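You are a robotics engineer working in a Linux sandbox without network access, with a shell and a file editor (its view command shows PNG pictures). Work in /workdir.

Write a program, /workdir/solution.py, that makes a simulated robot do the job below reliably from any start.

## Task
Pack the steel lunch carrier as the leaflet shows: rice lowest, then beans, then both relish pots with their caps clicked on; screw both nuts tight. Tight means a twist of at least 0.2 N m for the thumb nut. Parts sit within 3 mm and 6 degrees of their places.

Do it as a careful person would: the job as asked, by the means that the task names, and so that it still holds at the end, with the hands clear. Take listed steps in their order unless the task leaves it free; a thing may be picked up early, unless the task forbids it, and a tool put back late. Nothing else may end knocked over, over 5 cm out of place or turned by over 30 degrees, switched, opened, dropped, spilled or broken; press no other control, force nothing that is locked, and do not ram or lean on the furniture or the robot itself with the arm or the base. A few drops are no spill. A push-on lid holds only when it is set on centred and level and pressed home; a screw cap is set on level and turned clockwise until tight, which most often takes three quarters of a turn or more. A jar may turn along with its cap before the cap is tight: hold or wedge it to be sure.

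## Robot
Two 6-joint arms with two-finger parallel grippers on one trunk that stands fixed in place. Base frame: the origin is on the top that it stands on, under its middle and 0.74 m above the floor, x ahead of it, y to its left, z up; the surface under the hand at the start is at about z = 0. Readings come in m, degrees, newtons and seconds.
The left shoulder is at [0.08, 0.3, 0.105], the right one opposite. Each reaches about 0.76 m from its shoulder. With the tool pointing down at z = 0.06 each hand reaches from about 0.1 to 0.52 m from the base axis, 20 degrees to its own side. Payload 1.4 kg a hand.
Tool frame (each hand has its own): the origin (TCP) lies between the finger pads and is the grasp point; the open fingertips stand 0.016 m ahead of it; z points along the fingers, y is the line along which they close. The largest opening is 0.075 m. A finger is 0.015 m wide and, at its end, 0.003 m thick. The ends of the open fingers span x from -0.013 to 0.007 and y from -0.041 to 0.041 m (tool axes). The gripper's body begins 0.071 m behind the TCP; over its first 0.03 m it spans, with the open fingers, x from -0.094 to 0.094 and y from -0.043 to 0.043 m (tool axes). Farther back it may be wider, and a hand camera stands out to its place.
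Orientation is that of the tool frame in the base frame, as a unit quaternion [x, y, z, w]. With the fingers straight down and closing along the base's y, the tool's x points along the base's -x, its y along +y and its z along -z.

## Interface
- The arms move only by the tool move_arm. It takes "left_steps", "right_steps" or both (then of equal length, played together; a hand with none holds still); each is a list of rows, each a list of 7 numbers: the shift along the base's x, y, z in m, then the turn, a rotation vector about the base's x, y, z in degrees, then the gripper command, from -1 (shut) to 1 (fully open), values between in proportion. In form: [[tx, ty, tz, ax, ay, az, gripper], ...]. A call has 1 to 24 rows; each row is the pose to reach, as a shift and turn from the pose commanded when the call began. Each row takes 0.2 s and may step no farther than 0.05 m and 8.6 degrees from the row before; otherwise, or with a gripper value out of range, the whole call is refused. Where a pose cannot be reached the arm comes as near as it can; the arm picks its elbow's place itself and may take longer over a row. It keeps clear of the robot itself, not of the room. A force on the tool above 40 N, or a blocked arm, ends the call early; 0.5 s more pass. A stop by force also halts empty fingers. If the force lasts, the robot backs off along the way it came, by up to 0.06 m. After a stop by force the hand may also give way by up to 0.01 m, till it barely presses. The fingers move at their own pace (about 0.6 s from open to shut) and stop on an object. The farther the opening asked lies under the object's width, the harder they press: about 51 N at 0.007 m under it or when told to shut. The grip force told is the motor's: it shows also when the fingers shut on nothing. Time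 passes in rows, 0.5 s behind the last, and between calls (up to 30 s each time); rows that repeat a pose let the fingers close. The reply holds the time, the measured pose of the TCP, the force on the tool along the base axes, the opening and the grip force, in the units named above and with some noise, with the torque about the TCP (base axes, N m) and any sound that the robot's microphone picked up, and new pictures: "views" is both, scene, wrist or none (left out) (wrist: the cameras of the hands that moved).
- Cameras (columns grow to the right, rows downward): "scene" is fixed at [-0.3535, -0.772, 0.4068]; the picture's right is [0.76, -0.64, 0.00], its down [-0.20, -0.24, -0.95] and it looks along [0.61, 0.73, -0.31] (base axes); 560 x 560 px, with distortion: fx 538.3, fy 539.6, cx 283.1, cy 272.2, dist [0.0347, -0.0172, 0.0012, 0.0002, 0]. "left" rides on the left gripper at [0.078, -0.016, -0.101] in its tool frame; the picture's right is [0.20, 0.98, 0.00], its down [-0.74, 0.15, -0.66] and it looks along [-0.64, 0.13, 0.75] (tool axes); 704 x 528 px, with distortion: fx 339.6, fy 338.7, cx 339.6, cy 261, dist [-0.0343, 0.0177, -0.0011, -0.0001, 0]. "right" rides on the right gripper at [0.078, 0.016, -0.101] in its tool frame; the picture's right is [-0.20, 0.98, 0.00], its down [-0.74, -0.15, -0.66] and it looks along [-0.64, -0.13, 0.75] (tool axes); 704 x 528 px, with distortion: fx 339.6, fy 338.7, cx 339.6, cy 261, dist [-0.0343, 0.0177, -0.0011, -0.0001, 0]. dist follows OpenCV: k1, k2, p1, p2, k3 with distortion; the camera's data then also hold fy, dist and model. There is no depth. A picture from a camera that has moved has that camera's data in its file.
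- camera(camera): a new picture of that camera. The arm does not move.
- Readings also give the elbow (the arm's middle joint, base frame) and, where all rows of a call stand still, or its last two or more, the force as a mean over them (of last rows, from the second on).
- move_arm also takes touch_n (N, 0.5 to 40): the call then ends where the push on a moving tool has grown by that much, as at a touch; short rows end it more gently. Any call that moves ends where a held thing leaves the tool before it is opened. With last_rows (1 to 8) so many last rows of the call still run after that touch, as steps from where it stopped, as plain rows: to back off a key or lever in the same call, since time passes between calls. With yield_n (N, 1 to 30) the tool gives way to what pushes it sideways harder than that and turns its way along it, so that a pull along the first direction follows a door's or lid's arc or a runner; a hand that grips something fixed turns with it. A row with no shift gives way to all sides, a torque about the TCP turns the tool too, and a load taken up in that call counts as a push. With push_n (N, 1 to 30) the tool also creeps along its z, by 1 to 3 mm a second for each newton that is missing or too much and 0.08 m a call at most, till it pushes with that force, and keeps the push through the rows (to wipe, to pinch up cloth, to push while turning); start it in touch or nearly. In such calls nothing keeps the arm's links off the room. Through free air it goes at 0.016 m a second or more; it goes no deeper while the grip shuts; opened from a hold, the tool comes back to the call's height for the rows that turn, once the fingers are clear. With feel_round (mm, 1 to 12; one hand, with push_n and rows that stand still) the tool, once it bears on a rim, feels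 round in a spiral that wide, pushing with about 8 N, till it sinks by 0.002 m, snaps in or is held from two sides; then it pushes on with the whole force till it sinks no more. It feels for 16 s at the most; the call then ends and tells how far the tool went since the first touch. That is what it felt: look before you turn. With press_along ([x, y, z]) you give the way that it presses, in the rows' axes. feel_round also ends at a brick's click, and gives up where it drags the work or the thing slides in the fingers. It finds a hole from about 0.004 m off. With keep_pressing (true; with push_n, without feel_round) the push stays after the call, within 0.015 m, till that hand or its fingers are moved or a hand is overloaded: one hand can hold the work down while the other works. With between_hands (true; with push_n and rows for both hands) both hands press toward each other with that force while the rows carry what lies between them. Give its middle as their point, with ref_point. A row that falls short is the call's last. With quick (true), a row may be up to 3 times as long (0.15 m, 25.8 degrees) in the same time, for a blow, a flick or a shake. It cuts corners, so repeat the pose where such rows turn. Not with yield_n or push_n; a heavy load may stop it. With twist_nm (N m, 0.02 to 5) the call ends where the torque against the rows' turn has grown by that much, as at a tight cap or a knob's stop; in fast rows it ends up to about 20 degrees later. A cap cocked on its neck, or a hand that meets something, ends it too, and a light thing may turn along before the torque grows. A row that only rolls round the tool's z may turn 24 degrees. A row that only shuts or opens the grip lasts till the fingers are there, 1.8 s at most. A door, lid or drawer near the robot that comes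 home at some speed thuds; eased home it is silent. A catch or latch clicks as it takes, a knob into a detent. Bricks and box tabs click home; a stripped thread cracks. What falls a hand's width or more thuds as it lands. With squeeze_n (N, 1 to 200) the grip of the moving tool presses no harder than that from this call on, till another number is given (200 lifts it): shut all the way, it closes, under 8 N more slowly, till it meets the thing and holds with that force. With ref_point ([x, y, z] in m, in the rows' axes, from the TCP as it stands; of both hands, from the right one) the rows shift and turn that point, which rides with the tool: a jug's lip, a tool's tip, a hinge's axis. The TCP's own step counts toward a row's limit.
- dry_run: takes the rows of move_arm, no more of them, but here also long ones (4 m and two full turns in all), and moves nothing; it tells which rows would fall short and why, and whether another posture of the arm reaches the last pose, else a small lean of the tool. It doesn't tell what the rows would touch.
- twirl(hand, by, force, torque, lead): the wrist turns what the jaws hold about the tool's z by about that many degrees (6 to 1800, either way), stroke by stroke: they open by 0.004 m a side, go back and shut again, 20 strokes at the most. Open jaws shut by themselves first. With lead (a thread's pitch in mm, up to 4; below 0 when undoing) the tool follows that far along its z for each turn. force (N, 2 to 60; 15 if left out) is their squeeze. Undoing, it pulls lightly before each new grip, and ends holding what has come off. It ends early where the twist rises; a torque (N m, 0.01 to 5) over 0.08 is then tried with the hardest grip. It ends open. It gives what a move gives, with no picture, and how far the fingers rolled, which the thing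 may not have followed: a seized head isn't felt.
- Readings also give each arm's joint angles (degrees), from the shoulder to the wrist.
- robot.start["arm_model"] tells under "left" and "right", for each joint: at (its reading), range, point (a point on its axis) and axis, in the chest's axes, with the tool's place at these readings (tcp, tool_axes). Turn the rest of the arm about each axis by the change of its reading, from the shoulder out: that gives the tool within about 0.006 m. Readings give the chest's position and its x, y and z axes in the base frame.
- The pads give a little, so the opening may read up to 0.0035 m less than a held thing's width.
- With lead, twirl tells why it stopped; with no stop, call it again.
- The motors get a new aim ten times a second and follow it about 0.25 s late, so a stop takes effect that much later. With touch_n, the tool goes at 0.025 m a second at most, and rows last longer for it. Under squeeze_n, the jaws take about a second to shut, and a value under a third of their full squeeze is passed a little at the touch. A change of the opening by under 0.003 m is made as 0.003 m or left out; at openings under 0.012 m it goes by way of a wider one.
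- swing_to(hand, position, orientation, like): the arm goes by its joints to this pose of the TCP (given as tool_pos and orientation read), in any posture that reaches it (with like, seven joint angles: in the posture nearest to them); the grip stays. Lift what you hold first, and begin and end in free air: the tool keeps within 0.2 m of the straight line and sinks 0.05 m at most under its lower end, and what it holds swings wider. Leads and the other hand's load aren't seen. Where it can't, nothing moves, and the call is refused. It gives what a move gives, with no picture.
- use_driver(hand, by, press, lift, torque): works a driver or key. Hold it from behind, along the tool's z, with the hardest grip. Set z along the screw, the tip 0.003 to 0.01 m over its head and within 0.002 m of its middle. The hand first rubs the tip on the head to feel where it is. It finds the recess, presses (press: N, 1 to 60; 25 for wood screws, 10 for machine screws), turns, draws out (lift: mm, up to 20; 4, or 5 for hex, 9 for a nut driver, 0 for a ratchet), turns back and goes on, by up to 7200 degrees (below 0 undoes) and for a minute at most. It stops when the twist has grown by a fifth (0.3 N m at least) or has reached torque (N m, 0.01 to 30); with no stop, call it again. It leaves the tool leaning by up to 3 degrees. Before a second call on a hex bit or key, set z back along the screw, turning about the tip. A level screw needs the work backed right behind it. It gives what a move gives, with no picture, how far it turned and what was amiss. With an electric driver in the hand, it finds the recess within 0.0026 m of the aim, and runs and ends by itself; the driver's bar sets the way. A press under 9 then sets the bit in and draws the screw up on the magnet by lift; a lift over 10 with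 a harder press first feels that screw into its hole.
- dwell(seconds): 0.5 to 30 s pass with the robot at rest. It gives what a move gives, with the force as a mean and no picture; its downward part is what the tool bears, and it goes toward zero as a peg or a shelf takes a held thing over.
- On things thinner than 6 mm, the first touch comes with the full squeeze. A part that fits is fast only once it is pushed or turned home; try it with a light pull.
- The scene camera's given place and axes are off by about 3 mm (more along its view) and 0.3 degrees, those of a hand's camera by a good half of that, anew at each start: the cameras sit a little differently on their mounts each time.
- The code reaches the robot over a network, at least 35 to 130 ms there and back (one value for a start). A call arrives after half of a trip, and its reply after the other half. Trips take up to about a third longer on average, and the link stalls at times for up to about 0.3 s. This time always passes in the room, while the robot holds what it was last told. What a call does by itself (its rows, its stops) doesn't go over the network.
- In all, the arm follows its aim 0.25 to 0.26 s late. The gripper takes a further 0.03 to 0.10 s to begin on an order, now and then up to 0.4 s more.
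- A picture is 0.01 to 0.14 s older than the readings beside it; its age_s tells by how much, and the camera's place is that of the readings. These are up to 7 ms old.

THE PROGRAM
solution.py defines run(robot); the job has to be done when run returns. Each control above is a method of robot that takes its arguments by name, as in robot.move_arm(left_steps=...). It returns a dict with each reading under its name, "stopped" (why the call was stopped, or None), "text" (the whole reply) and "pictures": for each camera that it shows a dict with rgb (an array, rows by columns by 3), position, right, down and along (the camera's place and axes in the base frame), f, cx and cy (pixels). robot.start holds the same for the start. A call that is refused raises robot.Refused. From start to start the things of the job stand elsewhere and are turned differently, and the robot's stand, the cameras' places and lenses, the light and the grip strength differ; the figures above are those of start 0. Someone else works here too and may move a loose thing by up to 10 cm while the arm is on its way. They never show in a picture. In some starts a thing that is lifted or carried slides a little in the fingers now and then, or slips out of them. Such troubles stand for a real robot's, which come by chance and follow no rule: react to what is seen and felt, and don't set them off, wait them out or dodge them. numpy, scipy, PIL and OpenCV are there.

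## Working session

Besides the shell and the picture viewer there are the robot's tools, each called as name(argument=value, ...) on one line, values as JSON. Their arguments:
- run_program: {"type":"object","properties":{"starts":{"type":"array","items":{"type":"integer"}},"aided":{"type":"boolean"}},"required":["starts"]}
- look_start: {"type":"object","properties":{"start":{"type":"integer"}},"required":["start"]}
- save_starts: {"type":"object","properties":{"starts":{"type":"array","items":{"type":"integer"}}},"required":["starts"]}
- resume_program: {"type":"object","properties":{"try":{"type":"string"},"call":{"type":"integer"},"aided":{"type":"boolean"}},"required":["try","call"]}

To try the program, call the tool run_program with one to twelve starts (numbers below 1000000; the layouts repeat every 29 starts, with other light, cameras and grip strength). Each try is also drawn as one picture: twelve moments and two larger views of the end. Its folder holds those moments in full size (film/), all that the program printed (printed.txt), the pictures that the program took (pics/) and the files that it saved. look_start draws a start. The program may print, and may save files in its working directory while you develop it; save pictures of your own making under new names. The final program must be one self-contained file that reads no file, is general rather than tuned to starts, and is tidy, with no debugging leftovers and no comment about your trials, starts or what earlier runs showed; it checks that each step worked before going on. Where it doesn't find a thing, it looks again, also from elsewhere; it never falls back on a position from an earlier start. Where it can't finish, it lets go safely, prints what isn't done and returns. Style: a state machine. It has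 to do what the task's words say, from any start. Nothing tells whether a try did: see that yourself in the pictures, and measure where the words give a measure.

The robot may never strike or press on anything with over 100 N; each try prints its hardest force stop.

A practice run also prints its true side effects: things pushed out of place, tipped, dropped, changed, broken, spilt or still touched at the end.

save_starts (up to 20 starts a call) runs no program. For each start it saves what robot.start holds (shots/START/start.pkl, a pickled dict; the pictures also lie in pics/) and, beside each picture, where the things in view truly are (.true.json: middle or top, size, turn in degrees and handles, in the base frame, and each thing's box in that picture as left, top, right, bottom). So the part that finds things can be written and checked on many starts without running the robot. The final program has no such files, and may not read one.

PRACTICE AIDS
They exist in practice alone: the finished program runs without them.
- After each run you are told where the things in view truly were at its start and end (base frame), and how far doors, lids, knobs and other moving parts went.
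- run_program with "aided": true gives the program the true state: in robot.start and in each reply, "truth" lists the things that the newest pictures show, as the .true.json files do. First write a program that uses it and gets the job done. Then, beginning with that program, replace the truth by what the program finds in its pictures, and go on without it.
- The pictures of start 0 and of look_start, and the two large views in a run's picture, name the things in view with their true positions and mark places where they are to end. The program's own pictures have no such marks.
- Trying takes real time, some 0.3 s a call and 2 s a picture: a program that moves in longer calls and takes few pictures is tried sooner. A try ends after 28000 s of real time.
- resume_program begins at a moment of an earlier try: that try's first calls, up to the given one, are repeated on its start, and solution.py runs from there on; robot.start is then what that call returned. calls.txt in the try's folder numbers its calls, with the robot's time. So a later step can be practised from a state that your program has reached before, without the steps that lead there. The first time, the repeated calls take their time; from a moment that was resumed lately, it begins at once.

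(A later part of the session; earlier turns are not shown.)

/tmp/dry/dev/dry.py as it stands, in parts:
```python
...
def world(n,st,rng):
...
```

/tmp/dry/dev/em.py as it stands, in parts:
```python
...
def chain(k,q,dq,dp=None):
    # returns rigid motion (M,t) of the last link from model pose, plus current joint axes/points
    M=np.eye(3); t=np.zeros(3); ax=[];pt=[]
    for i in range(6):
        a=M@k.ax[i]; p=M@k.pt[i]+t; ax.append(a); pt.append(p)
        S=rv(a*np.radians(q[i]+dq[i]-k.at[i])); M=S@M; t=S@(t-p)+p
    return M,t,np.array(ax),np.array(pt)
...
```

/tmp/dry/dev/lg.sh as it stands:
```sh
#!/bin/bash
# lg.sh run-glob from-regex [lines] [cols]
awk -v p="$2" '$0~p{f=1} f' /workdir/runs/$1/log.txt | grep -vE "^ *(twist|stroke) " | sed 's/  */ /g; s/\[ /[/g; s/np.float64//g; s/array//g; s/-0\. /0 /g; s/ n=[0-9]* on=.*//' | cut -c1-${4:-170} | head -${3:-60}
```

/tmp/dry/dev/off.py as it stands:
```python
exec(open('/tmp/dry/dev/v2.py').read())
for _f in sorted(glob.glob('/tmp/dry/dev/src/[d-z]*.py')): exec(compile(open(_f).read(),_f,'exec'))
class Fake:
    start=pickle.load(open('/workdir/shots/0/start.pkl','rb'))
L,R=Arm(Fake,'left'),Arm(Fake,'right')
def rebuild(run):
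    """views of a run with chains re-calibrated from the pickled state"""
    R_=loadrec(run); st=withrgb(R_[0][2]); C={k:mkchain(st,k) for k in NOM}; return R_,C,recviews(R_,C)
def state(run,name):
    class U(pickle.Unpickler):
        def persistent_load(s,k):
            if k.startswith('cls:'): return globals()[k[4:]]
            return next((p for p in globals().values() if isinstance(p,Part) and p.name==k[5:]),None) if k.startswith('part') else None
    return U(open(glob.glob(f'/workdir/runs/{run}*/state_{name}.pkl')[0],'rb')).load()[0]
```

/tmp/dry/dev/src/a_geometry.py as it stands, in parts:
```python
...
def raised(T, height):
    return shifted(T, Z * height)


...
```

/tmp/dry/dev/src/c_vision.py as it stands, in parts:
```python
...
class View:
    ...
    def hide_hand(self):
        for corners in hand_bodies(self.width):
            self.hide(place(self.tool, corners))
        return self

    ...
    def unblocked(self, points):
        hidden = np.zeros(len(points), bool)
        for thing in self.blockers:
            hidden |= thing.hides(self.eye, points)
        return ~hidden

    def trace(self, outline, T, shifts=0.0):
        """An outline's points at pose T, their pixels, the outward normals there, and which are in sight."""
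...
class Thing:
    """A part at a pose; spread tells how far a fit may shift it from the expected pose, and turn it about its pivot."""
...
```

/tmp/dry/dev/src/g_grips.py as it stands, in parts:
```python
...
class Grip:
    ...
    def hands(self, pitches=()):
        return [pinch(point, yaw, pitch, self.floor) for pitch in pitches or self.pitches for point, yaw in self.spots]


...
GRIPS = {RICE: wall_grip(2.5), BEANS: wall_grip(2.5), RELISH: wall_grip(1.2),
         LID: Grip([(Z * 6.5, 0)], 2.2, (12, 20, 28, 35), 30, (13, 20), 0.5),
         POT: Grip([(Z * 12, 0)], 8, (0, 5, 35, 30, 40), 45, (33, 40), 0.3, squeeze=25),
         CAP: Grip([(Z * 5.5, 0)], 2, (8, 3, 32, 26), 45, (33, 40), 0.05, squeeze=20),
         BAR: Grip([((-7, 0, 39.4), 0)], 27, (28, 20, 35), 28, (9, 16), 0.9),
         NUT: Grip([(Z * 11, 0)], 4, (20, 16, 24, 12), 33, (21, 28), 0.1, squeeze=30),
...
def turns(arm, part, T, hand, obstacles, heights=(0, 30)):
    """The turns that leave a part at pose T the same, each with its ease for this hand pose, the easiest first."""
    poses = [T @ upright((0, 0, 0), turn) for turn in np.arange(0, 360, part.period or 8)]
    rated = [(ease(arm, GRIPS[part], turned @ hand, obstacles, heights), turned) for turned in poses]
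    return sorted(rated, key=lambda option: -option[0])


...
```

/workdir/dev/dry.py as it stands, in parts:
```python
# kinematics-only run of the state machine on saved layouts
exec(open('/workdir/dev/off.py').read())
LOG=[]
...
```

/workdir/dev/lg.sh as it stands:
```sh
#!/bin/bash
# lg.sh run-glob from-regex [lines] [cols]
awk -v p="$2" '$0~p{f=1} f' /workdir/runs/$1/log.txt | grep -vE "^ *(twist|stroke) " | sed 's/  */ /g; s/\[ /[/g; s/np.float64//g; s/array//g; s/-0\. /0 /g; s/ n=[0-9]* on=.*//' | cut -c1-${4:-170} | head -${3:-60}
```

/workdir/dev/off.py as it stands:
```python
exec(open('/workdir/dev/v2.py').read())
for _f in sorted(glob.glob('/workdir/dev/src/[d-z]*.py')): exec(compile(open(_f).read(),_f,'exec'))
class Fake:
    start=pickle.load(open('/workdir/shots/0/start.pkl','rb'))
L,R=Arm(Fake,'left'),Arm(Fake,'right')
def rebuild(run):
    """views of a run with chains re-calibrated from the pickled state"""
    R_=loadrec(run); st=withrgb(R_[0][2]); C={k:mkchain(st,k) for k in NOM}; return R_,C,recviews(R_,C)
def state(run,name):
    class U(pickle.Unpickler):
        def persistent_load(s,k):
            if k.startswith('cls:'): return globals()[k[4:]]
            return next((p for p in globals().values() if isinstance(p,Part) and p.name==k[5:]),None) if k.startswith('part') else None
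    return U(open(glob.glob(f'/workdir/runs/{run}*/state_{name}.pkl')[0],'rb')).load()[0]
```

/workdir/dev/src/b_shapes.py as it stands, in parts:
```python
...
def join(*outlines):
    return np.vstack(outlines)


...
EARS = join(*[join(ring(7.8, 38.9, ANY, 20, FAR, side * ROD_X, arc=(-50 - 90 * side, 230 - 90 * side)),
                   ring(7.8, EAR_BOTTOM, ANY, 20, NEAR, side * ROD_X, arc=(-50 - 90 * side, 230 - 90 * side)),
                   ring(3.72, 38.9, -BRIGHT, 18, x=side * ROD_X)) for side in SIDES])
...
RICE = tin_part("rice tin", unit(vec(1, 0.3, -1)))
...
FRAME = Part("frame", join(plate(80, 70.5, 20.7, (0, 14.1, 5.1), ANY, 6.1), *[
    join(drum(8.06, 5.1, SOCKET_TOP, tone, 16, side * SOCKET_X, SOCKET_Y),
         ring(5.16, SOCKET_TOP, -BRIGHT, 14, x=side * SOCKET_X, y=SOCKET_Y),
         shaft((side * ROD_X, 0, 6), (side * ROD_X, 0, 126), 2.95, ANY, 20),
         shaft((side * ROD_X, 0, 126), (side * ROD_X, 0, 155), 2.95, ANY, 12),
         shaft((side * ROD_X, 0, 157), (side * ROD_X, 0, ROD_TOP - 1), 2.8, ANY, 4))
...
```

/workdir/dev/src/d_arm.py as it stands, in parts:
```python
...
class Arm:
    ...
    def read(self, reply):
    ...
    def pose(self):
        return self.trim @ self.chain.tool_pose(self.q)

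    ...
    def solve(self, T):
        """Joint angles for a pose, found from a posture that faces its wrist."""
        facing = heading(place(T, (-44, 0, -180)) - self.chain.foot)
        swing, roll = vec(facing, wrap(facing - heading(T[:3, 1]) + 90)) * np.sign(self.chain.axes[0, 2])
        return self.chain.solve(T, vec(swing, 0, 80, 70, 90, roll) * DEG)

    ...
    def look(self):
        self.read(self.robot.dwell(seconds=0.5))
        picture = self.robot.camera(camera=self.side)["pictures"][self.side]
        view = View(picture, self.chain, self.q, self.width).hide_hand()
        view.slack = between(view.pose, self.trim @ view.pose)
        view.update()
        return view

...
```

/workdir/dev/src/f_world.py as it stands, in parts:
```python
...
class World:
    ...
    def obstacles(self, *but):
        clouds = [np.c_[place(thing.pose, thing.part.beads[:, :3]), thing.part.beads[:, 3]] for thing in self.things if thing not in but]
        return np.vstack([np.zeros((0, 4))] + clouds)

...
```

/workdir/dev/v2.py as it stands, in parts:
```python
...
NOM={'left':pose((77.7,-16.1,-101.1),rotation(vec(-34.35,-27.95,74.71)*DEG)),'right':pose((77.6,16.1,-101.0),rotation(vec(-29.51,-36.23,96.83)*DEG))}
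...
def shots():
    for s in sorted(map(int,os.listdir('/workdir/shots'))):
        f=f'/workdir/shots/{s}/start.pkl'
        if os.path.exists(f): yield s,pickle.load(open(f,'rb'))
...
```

View /tmp/m.png

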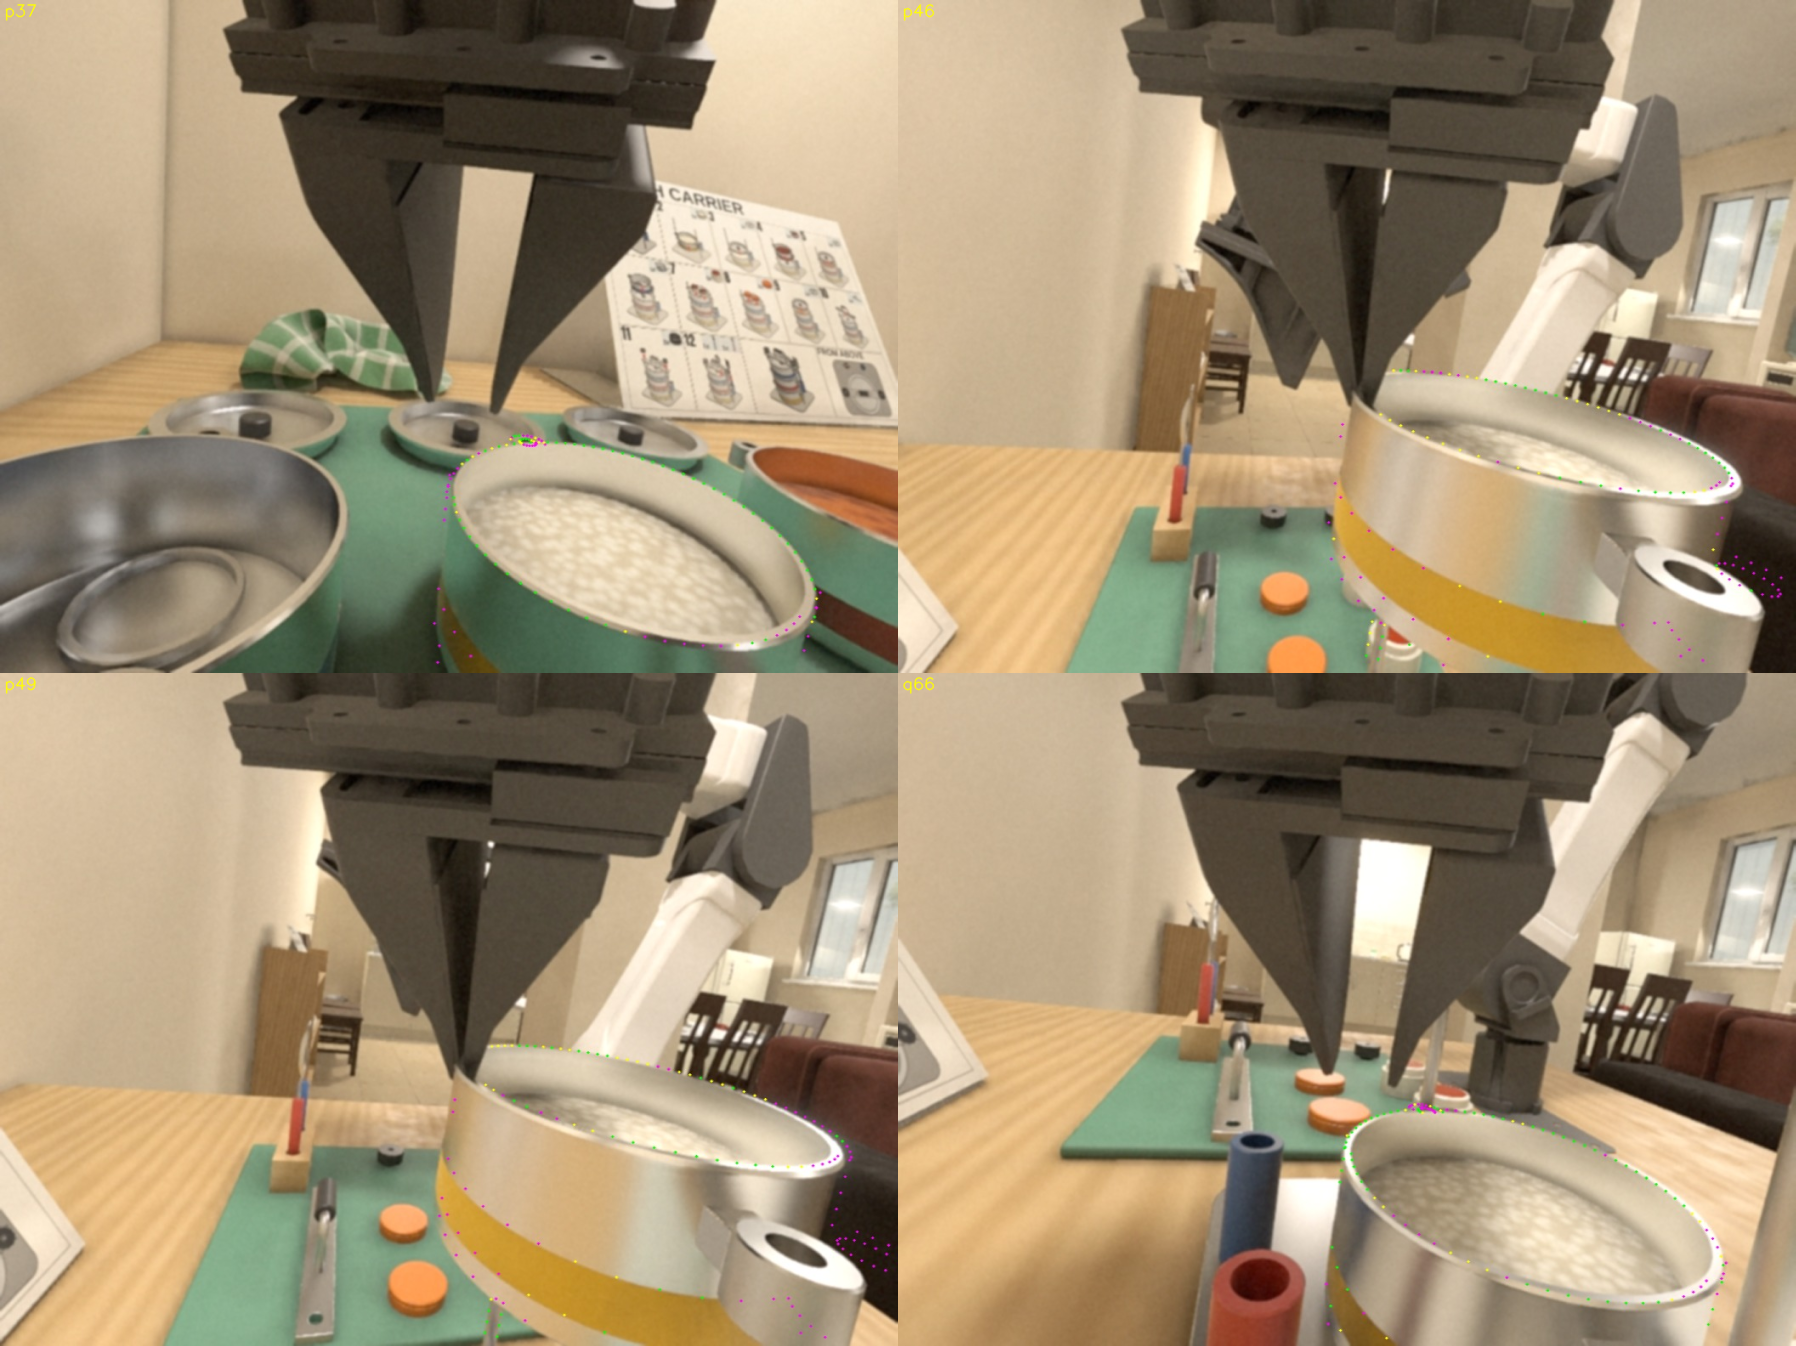

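```bash
cd /workdir/runs; python3 - <<'EOF'
import glob,re
for d in sorted(glob.glob('03[578]*')):
    log=open(d+'/log.txt').read(); o=[]
    for sec in log.split('===== ')[1:]:
        name=sec.split('\n')[0]
        if name in('rice tin','bean tin','relish tin'):
            g=re.findall(r'pitch (\S+) yaw (\S+)',sec)[-1]; l=re.findall(r'loose (\S+)',sec)[-1]; ld=re.findall(r'load \[(\S+),',sec)[:3]; c=re.findall(r'carrier (\S+) (\d+)',sec)
            o.append(f"p{float(g[0]):.0f}/{float(g[1]):.0f} {l} L{min(ld)} C{c[0][1]},{c[2][1]} T{sec.count('TROUBLE')}"+(' A' if 'put_aside' in sec else ''))
    print(d[:3],d[9:].ljust(2),' | '.join(o))
EOF
```

```text
035 1  p34/12 0.9 L0.82 C112,143 T0 | p28/12 0.78 L0.9 C201,205 T0 | p28/-12 0.7 L0.77 C94,108 T0
035 20 p34/12 0.9 L0.81 C113,138 T0 | p28/12 0.78 L0.93 C203,189 T0 | p28/-12 0.72 L0.8 C98,108 T0
035 5  p34/12 0.89 L0.77 C100,148 T0 | p28/12 0.78 L0.9 C212,225 T0 | p28/12 0.63 L0.8 C77,104 T0
035 7  p34/12 0.91 L0.79 C111,136 T0 | p28/12 0.76 L0.91 C215,216 T0 | p28/12 0.7 L0.85 C106,157 T0
037 10 p34/12 0.9 L0.79 C103,129 T0 | p28/12 0.8 L0.95 C200,199 T0 | p28/12 0.75 L0.9 C95,144 T0
037 13 p40/-24 0.67 L0.72 C10,9 T0 | p28/10 0.73 L0.91 C191,200 T1 | p28/-12 0.65 L0.83 C30,86 T0
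037 2  p40/22 0.85 L0.93 C65,118 T1 A | p28/12 0.75 L0.9 C211,212 T0 | p28/-13 0.45 L0.83 C38,93 T1
037 21 p40/-24 0.59 L0.68 C11,9 T0 | p28/12 0.77 L0.89 C212,209 T0 | p28/-12 0.68 L0.78 C101,111 T0
037 24 p40/24 0.84 L0.79 C79,125 T0 | p28/12 0.75 L0.87 C188,201 T0 | p28/-12 0.63 L0.77 C97,116 T0
037 28 p40/-23 0.53 L0.69 C11,11 T0 | p28/13 0.75 L0.93 C215,214 T0 | p28/-11 0.67 L0.81 C93,114 T0
037 4  p40/22 0.86 L0.85 C53,119 T1 A | p28/12 0.78 L0.92 C213,193 T0 | p28/-12 0.7 L0.82 C20,86 T0
037 5  p40/24 0.89 L0.79 C79,142 T0 | p28/12 0.75 L0.92 C206,223 T0 | p28/-12 0.67 L0.78 C97,116 T0
038 11 p40/23 0.89 L0.88 C63,120 T0 | p28/11 0.79 L0.91 C188,177 T0 | p28/-13 0.67 L0.79 C86,95 T0
038 13 p40/-24 0.62 L0.87 C11,11 T0 | p28/12 0.8 L0.91 C198,211 T0 | p28/-12 0.69 L0.86 C31,84 T0
038 15 p40/-24 0.53 L0.54 C9,7 T0 | p28/11 0.74 L0.88 C187,187 T0 | p28/-12 0.56 L0.81 C31,80 T0
038 21 p40/-24 0.47 L0.57 C8,11 T3
038 6  p40/-25 0.8 L0.91 C11,11 T0 | p28/11 0.78 L0.9 C201,205 T0 | p28/-13 0.72 L0.81 C38,86 T0
038 8  p40/-25 0.55 L0.53 C9,8 T0 | p28/11 0.83 L0.24 C152,148 T0 | p28/-13 0.69 L0.8 C92,103 T0
```

```bash
cd /workdir/dev; cat > /tmp/t.py <<'EOF'
LIB=1
exec(open('/workdir/dev/dry.py').read())
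S=dict(shots()); H=GRIPS[RICE].hands((28,31,34,37,40)); names=[f'{p}/{"R" if s>0 else "L"}{t}' for p in (28,31,34,37,40) for t in (12,-12,24) for s in (1,-1)]
out={}
for n in (0,3,4,5,7,10,13,14,21):
    W=world(n,S[n],np.random.default_rng(n+100)); arm=W.left
    seat=W.frame.pose@pose((0,0,6)); rice=next(t for t in W.things if t.part is RICE)
    for nm,h in zip(names,H):
        a=turns(arm,RICE,seat,h,W.obstacles(rice),(0,150))[0][0]; b=turns(arm,RICE,rice.pose,h,W.obstacles(rice))[0][0]
        out.setdefault(nm,[]).append((a,b))
for nm,v in out.items():
    v=np.clip(np.array(v),-9,9); print(nm.ljust(8),v[:,0].round().astype(int),v[:,1].round().astype(int))
EOF
python3 /tmp/t.py
```

```text
28/R12   [-2 -2 -2 -2 -2 -2 -2 -2 -2] [7 0 7 8 9 9 1 1 4]
28/L12   [-2 -2 -2 -2 -5 -2 -2 -2 -9] [-9 -4 -4  4  9  7 -6 -9 -9]
28/R-12  [1 1 1 1 1 1 1 1 1] [-9 -9 -9 -9 -9 -9 -9 -9 -9]
28/L-12  [1 1 1 1 1 1 1 1 1] [-9 -9 -9 -9 -9 -9 -9 -9 -9]
28/R24   [-2 -2 -2 -2 -2 -2 -2 -2 -2] [9 9 9 9 9 9 9 9 9]
28/L24   [-2 -9 -2 -9 -9 -2 -2 -9 -9] [8 9 9 9 9 9 7 5 5]
31/R12   [2 1 2 2 2 2 2 2 2] [ 6 -1  6  6  9  9  0 -1  2]
31/L12   [1 1 1 1 1 1 1 1 0] [-9 -6 -5  4  7  5 -9 -9 -9]
31/R-12  [-4 -5 -4 -5 -5 -5 -5 -5 -5] [-9 -9 -9 -9 -9 -9 -9 -9 -9]
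31/L-12  [-4 -5 -4 -5 -5 -4 -4 -4 -5] [-9 -9 -9 -9 -9 -9 -9 -9 -9]
31/R24   [1 1 1 1 1 1 1 1 1] [8 9 8 8 9 9 9 8 8]
31/L24   [ 1 -9  1 -9 -9  1  0 -1 -9] [7 8 9 9 9 9 6 4 4]
34/R12   [6 6 6 6 6 6 6 6 6] [ 4 -4  4  4  8  7 -3 -3  0]
34/L12   [6 6 6 6 6 6 6 6 5] [-9 -9 -5  4  6  4 -9 -9 -9]
34/R-12  [-9 -9 -9 -9 -9 -9 -9 -9 -9] [-9 -9 -9 -9 -9 -9 -9 -9 -9]
34/L-12  [-9 -9 -9 -9 -9 -9 -9 -9 -9] [-9 -9 -9 -9 -9 -9 -9 -9 -9]
34/R24   [2 2 2 2 2 2 2 2 2] [7 7 7 7 9 9 7 7 7]
34/L24   [ 1 -5  1  1 -9  1  1  1 -9] [7 7 9 9 9 9 5 3 4]
37/R12   [9 9 9 9 9 9 9 9 9] [ 3 -5  3  3  5  5 -4 -5 -1]
37/L12   [9 9 9 9 9 9 9 9 9] [-9 -9 -5  4  5  3 -9 -9 -9]
37/R-12  [-9 -9 -9 -9 -9 -9 -9 -9 -9] [-9 -9 -9 -9 -9 -9 -9 -9 -9]
37/L-12  [-9 -9 -9 -9 -9 -9 -9 -9 -9] [-9 -9 -9 -9 -9 -9 -9 -9 -9]
37/R24   [9 9 7 9 9 9 9 9 9] [5 6 5 5 9 9 6 5 5]
37/L24   [ 9 -3  9  9 -4  9  9  9 -5] [7 7 9 9 9 9 4 3 4]
40/R12   [9 9 9 9 9 9 9 9 9] [ 1 -9  1  1  3  3 -6 -6 -2]
40/L12   [9 9 9 9 9 9 9 9 9] [-9 -9 -4  4  5  3 -9 -9 -9]
40/R-12  [-9 -9 -9 -9 -9 -9 -9 -9 -9] [-9 -9 -9 -9 -9 -9 -9 -9 -9]
40/L-12  [-9 -9 -9 -9 -9 -9 -9 -9 -9] [-9 -9 -9 -9 -9 -9 -9 -9 -9]
40/R24   [9 9 5 9 9 9 9 9 9] [4 4 4 4 7 7 4 4 4]
40/L24   [9 0 9 9 1 9 9 9 0] [8 7 8 8 9 9 4 2 4]
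```

```bash
cd /workdir/dev; cat > /tmp/t.py <<'EOF'
LIB=1
exec(open('/workdir/dev/off.py').read()); RealView=View
exec(open('/workdir/dev/dry.py').read().replace("exec(open('/workdir/dev/off.py').read())",""))
S=dict(shots()); ps=(28,34,37); H=GRIPS[RICE].hands(ps); names=[f'{p}/{"R" if s>0 else "L"}{t}' for p in ps for t in (12,-12,24) for s in (1,-1)]
n=7; W=world(n,S[n],np.random.default_rng(n+100)); arm=W.left; arm.chain.mount=NOM['left']
def vis(v,outline,T):
    P_,_,_,seen=v.trace(outline,T); return int((seen&v.unblocked(P_)).sum())
for nm,h in zip(names,H):
    o=[]
    seat=W.frame.pose@pose((0,0,6)); rice=next(t for t in W.things if t.part is RICE); r,seat=turns(arm,RICE,seat,h,W.obstacles(rice),(0,150))[0]
    for up in (177,147):
        T=raised(seat,up); q=arm.solve(T@h); v=RealView(S[n]['pictures']['left'],arm.chain,q,2).hide_hand(); t=Thing(RICE,T); v.blockers=[t]
        rods=FRAME.outline[FRAME.outline[:,2]>100]
        o+=[(vis(v,FRAME.outline,W.frame.pose),vis(v,rods,W.frame.pose),vis(v,EARS,T))]
    for up in (30,50):
        q=arm.solve(raised(seat,up)@h); v=RealView(S[n]['pictures']['left'],arm.chain,q,18).hide_hand(); t=Thing(RICE,seat); v.blockers=[t]; o+=[vis(v,EARS[:58],seat),vis(v,EARS[58:],seat)]
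    print(nm.ljust(8),round(r),o)
EOF
python3 /tmp/t.py
```

```text
28/R12   -2 [(135, 5, 40), (138, 28, 40), 38, 13, 29, 29]Traceback (most recent call last):
  File "/tmp/t.py", line 12, in <module>
    T=raised(seat,up); q=arm.solve(T@h); v=RealView(S[n]['pictures']['left'],arm.chain,q,2).hide_hand(); t=Thing(RICE,T); v.blockers=[t]
                                           ~~~~~~~~^^^^^^^^^^^^^^^^^^^^^^^^^^^^^^^^^^^^^^^^
  File "c_vision", line 17, in __init__
    print(nm.ljust(8),round(r),o)
        ^^^^^^^^^^^^^
  File "c_vision", line 22, in update
  File "a_geometry", line 185, in camera_pose
  File "a_geometry", line 157, in tool_pose
  File "a_geometry", line 148, in forward
  File "a_geometry", line 142, in bend
TypeError: 'NoneType' object is not subscriptable
```

```bash
cd /workdir/dev; sed -i 's/    for up in (177,147):/    if r<-5: print(nm,r); continue\n    for up in (177,147):/' /tmp/t.py; sed -i 's/^    for up in (177,147):/    if arm.solve(raised(seat,177)@h) is None: print(nm,"top out of reach"); continue\n    for up in (177,147):/' /tmp/t.py; python3 /tmp/t.py
```

```text
28/R12   -2 [(135, 5, 40), (138, 28, 40), 38, 13, 29, 29]
28/L12 -5.31624166051779
28/R-12  1 [(109, 0, 61), (125, 20, 61), 32, 31, 16, 31]
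28/L-12  1 [(93, 0, 56), (78, 0, 56), 3, 31, 0, 31]
28/R24   -2 [(164, 14, 38), (160, 35, 38), 38, 4, 33, 32]
28/L24 -inf
34/R12   6 [(112, 3, 42), (149, 26, 42), 38, 23, 26, 32]
34/L12   6 [(13, 0, 45), (59, 0, 45), 0, 31, 0, 31]
34/R-12 -inf
34/L-12 -inf
34/R24   2 [(129, 14, 38), (168, 33, 38), 38, 4, 30, 33]
34/L24 -inf
37/R12   9 [(88, 3, 42), (145, 25, 42), 38, 28, 26, 32]
37/L12   9 [(12, 0, 39), (39, 0, 39), 0, 31, 0, 31]
37/R-12 -inf
37/L-12 -inf
37/R24   9 [(106, 16, 38), (175, 31, 38), 38, 6, 30, 32]
37/L24 top out of reach
```

```bash
cd /workdir/dev; ./lg.sh 038_start21 '===== lid of the rice' 52 150 | grep -vE "^>|^clock|state|suited| base|nb "; grep -h "find carrier" ../runs/03[578]*/log.txt | grep -v None | awk '{print $3}' | sort -n | uniq -c | tr '\n' ' '
```

```text
===== lid of the rice tin
 grasp lid 8.99 [350.54 443.06 8.01] pitch 12.0 yaw 24.02
 loose 0.9 [-0.41 -0.14 0 0 0 0.01] [0.1 0.04 0.28 0.07 0.14 0 ]
 shut 16.2 56.9 [-0.11 0.08 0.28 0.08 0.17 0. ]
 load [0.91, 0.85] 2 [-0.02 0. 0.03 -0.1 -0.07 0.01] 16.5
 carry 8.82
 load [0.63, 0.57] 2 [0. -0.03 -0.06 -0.03 0.05 -0.03] 16.5
 carrier 0.43 261 [0.35 -0.37 0.01] [-1.61 1.7 1.33 0.35 -0.14 0.07]
 carrier 0.32 244 [3.3 -1.38 -2.41] [-0.46 0.19 1.77 0.06 -0.26 0.02]
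 load [0.8, 0.72] 2 [0. 0.02 0.01 -0.01 -0.11 0. ] 16.5
 carrier 0.47 260 [-0.06 -0.37 0.02] [0.25 1.68 -0.04 0.25 0.42 0.07]
 carrier 0.35 266 [-0.36 -1.98 0.09] [0.05 0.28 -0.03 0.2 0.43 0.02]
 set [-0.16 -0.09 0.87]
 push [-0.14 -0.45 9.93] [1.7 -2.9 6.5]
 push [-0.2 -0.25 10.04] [0.1 1.2 2.9]
 down 0 [-0.65 0.02 8.95] [0.9 1.5 6.6]
TROUBLE the lid of the rice tin does not go home 130
 carry 8.82
 load [0.64, 0.57] 2 [0 -0.11 0.05 -0.28 0.31 -0.25] 16.2
 carrier 0.46 265 [-0.02 -0.36 -0.03] [0.11 1.64 -0.05 0.24 -0.05 0.18]
 carrier 0.37 248 [2.63 -0.93 -2.53] [-0.37 0.13 2.3 0.03 -0.27 0.02]
 rebase [-0.2 -0.84 1.98 -1.45 -0.55 -0.13]
 load [0.81, 0.73] 2 [-0.02 0.02 0.06 0.03 -0.04 0. ] 16.2
 carrier 0.49 250 [-0.11 -0.21 -0.08] [0.51 0.98 -0.04 0.28 0.38 0.27]
 carrier 0.37 260 [-0.6 -1.36 -0.42] [0.08 0.19 -0.08 0.3 0.37 0.02]
 rebase [-0.02 1.08 -1.67 0.91 0.04 0.06]
 set [-0.35 0.21 0.18]
 push [-0.08 -0.45 9.67] [-1.8 3.3 3.8]
 push [-0.41 -0.12 9.96] [-0.7 1.2 3.4]
 down 0 [-1.08 -0.04 8.68] [0.5 -0.1 7.4]
TROUBLE the lid of the rice tin does not go home 142
 find carrier 0.2 [-92.77 -45.61 0 0 0. -0.03]
 find carrier 0.18 [106.4 -28.96 0. 0 0.01 -17.85]
 find carrier 0.2 [90.3 63.2 0 0.01 0. 3.27]
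      3 0.16       6 0.17      14 0.18      16 0.19      11 0.2       3 0.21       3 0.22       1 0.23       1 0.45       1 0.47       2 0.59       1 0.62       2 0.71       1 0.73       1 0.79 
```

```bash
cd /workdir/dev; grep -h " nb " ../runs/038*/log.txt | awk '{n=$2; if($3!~/^[0-9]/) n=n$3; print n, $(NF-1), $NF}' | awk '$2>0.3{print $1,$3}' | sort -k2 -n | head -14 | tr '\n' ';'; echo; awk '/===== tightening of the left/{f=1} /===== second/{f=0} f' ../runs/038_start13/log.txt | grep -E "twist|nut |shut|TROUBLE|PLACED" | sed 's/  */ /g; s/\[ /[/g' | awk 'NR<4 || NR%16==0 || !/twist/' | cut -c1-130; awk '/===== tightening of the left/{f=1} /===== second/{f=0} f' ../runs/038_start13/log.txt | grep twist | tail -3;  grep -h "PLACED.*nut" ../runs/038_start13/log.txt | sed 's/  */ /g' | cut -c1-190
```

```text
spoon 0.37;spoon 0.42;fork 0.46;spoon 0.48;spoon 0.51;fork 0.52;lid 0.53;spoon 0.57;spoon 0.57;thumbnut 0.59;thumbnut 0.6;thumbnut 0.61;fork 0.62;thumbnut 0.63;
> grasp_nut 693
 nut 0.69 [-0.06 0.68 0.15 -0. -0. -0. ] (130, 5)
 shut 25.7 27.1 [-0.13 0.62 0.82 0.16 0.21 -0.36]
> tighten_nut 698
 twist 0 86.0 True [-1.03 -2.16 -1. -0.71 0.21 1.05] 0.05 [-0.5 -0.2 9.3]
 twist 0 22.0 True [-2.3 -0.59 -0.93 -1.02 0.5 0.65] 0.11 [-0.9 -1.2 8.3]
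 twist 1 82.0 True [-1.36 -2.39 -2.43 -0.96 0.2 0.94] 0.05 [0.6 0.5 8.6]
 twist 1 18.0 True [-2.9 -0.94 -2.48 -0.58 0.91 1.45] 0.12 [-0.1 -1.6 6.4]
 twist 2 78.0 True [-1.7 -2.28 -1.03 -0.55 0.05 1.2 ] 0.11 [-0.3 -1.2 9.3]
 twist 2 14.0 True [-3.13 -0.56 -1.28 -0.35 0.54 1.29] 0.1 [-0.3 -1.3 8.7]
 twist 3 74.0 True [-0.97 -1.73 -0.64 -0.49 0.2 1.34] 0.12 [0.6 -0.7 9.6]
 twist 3 10.0 True [-1.83 -0.15 -0.65 -0.32 0.02 1.58] 0.05 [-1.1 0.5 9.4]
 twist 4 70.0 True [-1.52 -2.14 -1.13 -0.51 0.13 1.42] 0.16 [-0.5 -1.2 8.9]
 twist 5 130.0 True [-0.1 -0.8 -0.83 -0.2 -0.13 0.66] 0.1 [1.7 0.1 11.2]
 twist 5 66.0 True [-1.68 -2.28 -1.39 -0.71 0.03 1.96] 0.11 [0. -0.3 7.7]
 twist 6 126.0 True [-0.46 -1.07 -1.08 -0.48 -0.28 0.97] 0.05 [1.7 -0.3 8.5]
 twist 6 62.0 True [-1.91 -2.09 -1.38 -0.7 -0.16 1.54] 0.09 [0. -1.1 7. ]
 twist 7 122.0 True [-0.33 -1.42 -1.03 -0.69 -0.44 1.11] 0.08 [1.3 0.1 8.4]
 twist 7 58.0 True [-2.56 -2.12 -1.52 -1.17 0.24 1.71] 0.14 [-0.4 -0.3 8.1]
 twist 8 118.0 True [-0.34 -1.1 -0.4 -0.75 -0.25 1.42] 0.1 [0.1 -0.6 5.8]
 twist 8 54.0 True [-1.63 -1.51 -1.24 -0.87 0.25 1.65] 0.14 [-0.7 -1.3 7.1]
 twist 9 114.0 True [-0.62 -0.71 -0.22 -0.19 -0.16 1.48] 0.08 [1.8 -0.3 9.4]
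 twist 9 50.0 True [-2.36 -1.09 -0.65 -0.59 -0.04 1.61] 0.15 [-0.4 -2. 8.8]
 twist 10 110.0 True [-0.86 -0.82 -1.19 -0.32 0.27 0.64] 0.05 [0.9 0.8 10.2]
 twist 10 46.0 True [-1.35 -1.21 -1.66 -0.92 0.27 1.81] 0.07 [-0.2 -1.6 7.3]
TROUBLE the nut does not get tight 1106
 PLACED tightening of the left thumb nut [0.9, 0.8, 0.8] [-0.03 0.07 0.19 -0.12 -0.08 -0.2 ] ('TRUE', array([-64. , -0.9, 158. ]),
   twist 10 18.0 True [-1.88 -0.25 -1.67 -0.62  0.31  1.33] 0.08 [-0.6 -0.5  7. ]
   twist 10 14.0 True [-2.03 -0.06 -1.7  -0.62  0.3   1.59] 0.11 [-0.1 -0.8  7. ]
   twist 10 10.0 True [-1.88  0.01 -1.71 -0.71  0.26  1.74] 0.07 [-0.3 -1.3  7. ]
 PLACED left thumb nut [0.88, 0.79, 0.8] [-0.23 0.87 2.5 -0.03 -0.04 -0.19] ('TRUE', array([-64.3, -0.8, 162. ]), 78, 0)
 PLACED right thumb nut [0.88, 0.78, 0.18] [-0.38 -0.23 -0.48 0.11 -0.25 -0.08] ('TRUE', array([ 63.8, -0. , 156. ]), -65, 0)
 PLACED tightening of the right thumb nut [0.78, 0.73, 0.23] [-0.18 -0.24 -0.62 -0.05 -0.15 -0.21] ('TRUE', array([ 63.8, -0. , 155. ]), 2, 0)
 PLACED tightening of the left thumb nut [0.9, 0.8, 0.8] [-0.03 0.07 0.19 -0.12 -0.08 -0.2 ] ('TRUE', array([-64. , -0.9, 158. ]), -157, 0)
 PLACED second tightening of the right thumb nut [0.86, 0.74, 0.76] [-0.15 -0.12 -0.19 -0.12 -0.07 0.11] ('TRUE', array([ 64. , 0.1, 155. ]), 4, 0)
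 PLACED second tightening of the left thumb nut [0.93, 0.81, 0.81] [-0.01 -0.12 0.04 0.05 -0.01 -0.21] ('TRUE', array([-64. , -0.9, 156. ]), 84, 0)
```

```bash
cd /workdir/dev; ls; wc -l src/*; cat build.sh; cat ed.py
```

```text
ba1.py
ba2.py
bar2.py
build.sh
calls.py
cut.py
cut2.py
cut3.py
cut4.py
dq.py
dry.py
e_.py
ed.py
em.py
hull.py
jumps.py
kin.py
last.sh
lg.sh
lib0.py
mont.py
off.py
poses_006_start1.pkl
poses_006_start9.pkl
pot1.py
rec.py
reg.py
roomfit.py
roomfit2.py
sfm.py
shapefit.py
src
sum.sh
sv.py
t_survey.py
v0.py
v1.py
v2.py
x1.py
x10.py
x11.py
x12.py
x2.py
x3.py
x4.py
x5.py
x6.py
x7.py
x8.py
x9.py
  196 src/a_geometry.py
  206 src/b_shapes.py
  255 src/c_vision.py
  291 src/d_arm.py
   82 src/e_survey.py
  106 src/f_world.py
  114 src/g_grips.py
  191 src/h_hands.py
  449 src/i_packer.py
 1890 total
#!/bin/bash
# build.sh [dev files...]: solution.py from the sources, then any dev files
cd /workdir/dev; cat src/*.py "$@" > ../solution.py; python3 -m py_compile ../solution.py && wc -l ../solution.py
def sub(f,a,b,n=1):
    import glob
    f=glob.glob('/workdir/dev/src/'+f+'*')[0]
    s=open(f).read(); assert s.count(a)==n,(f,a,s.count(a)); open(f,'w').write(s.replace(a,b))
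```

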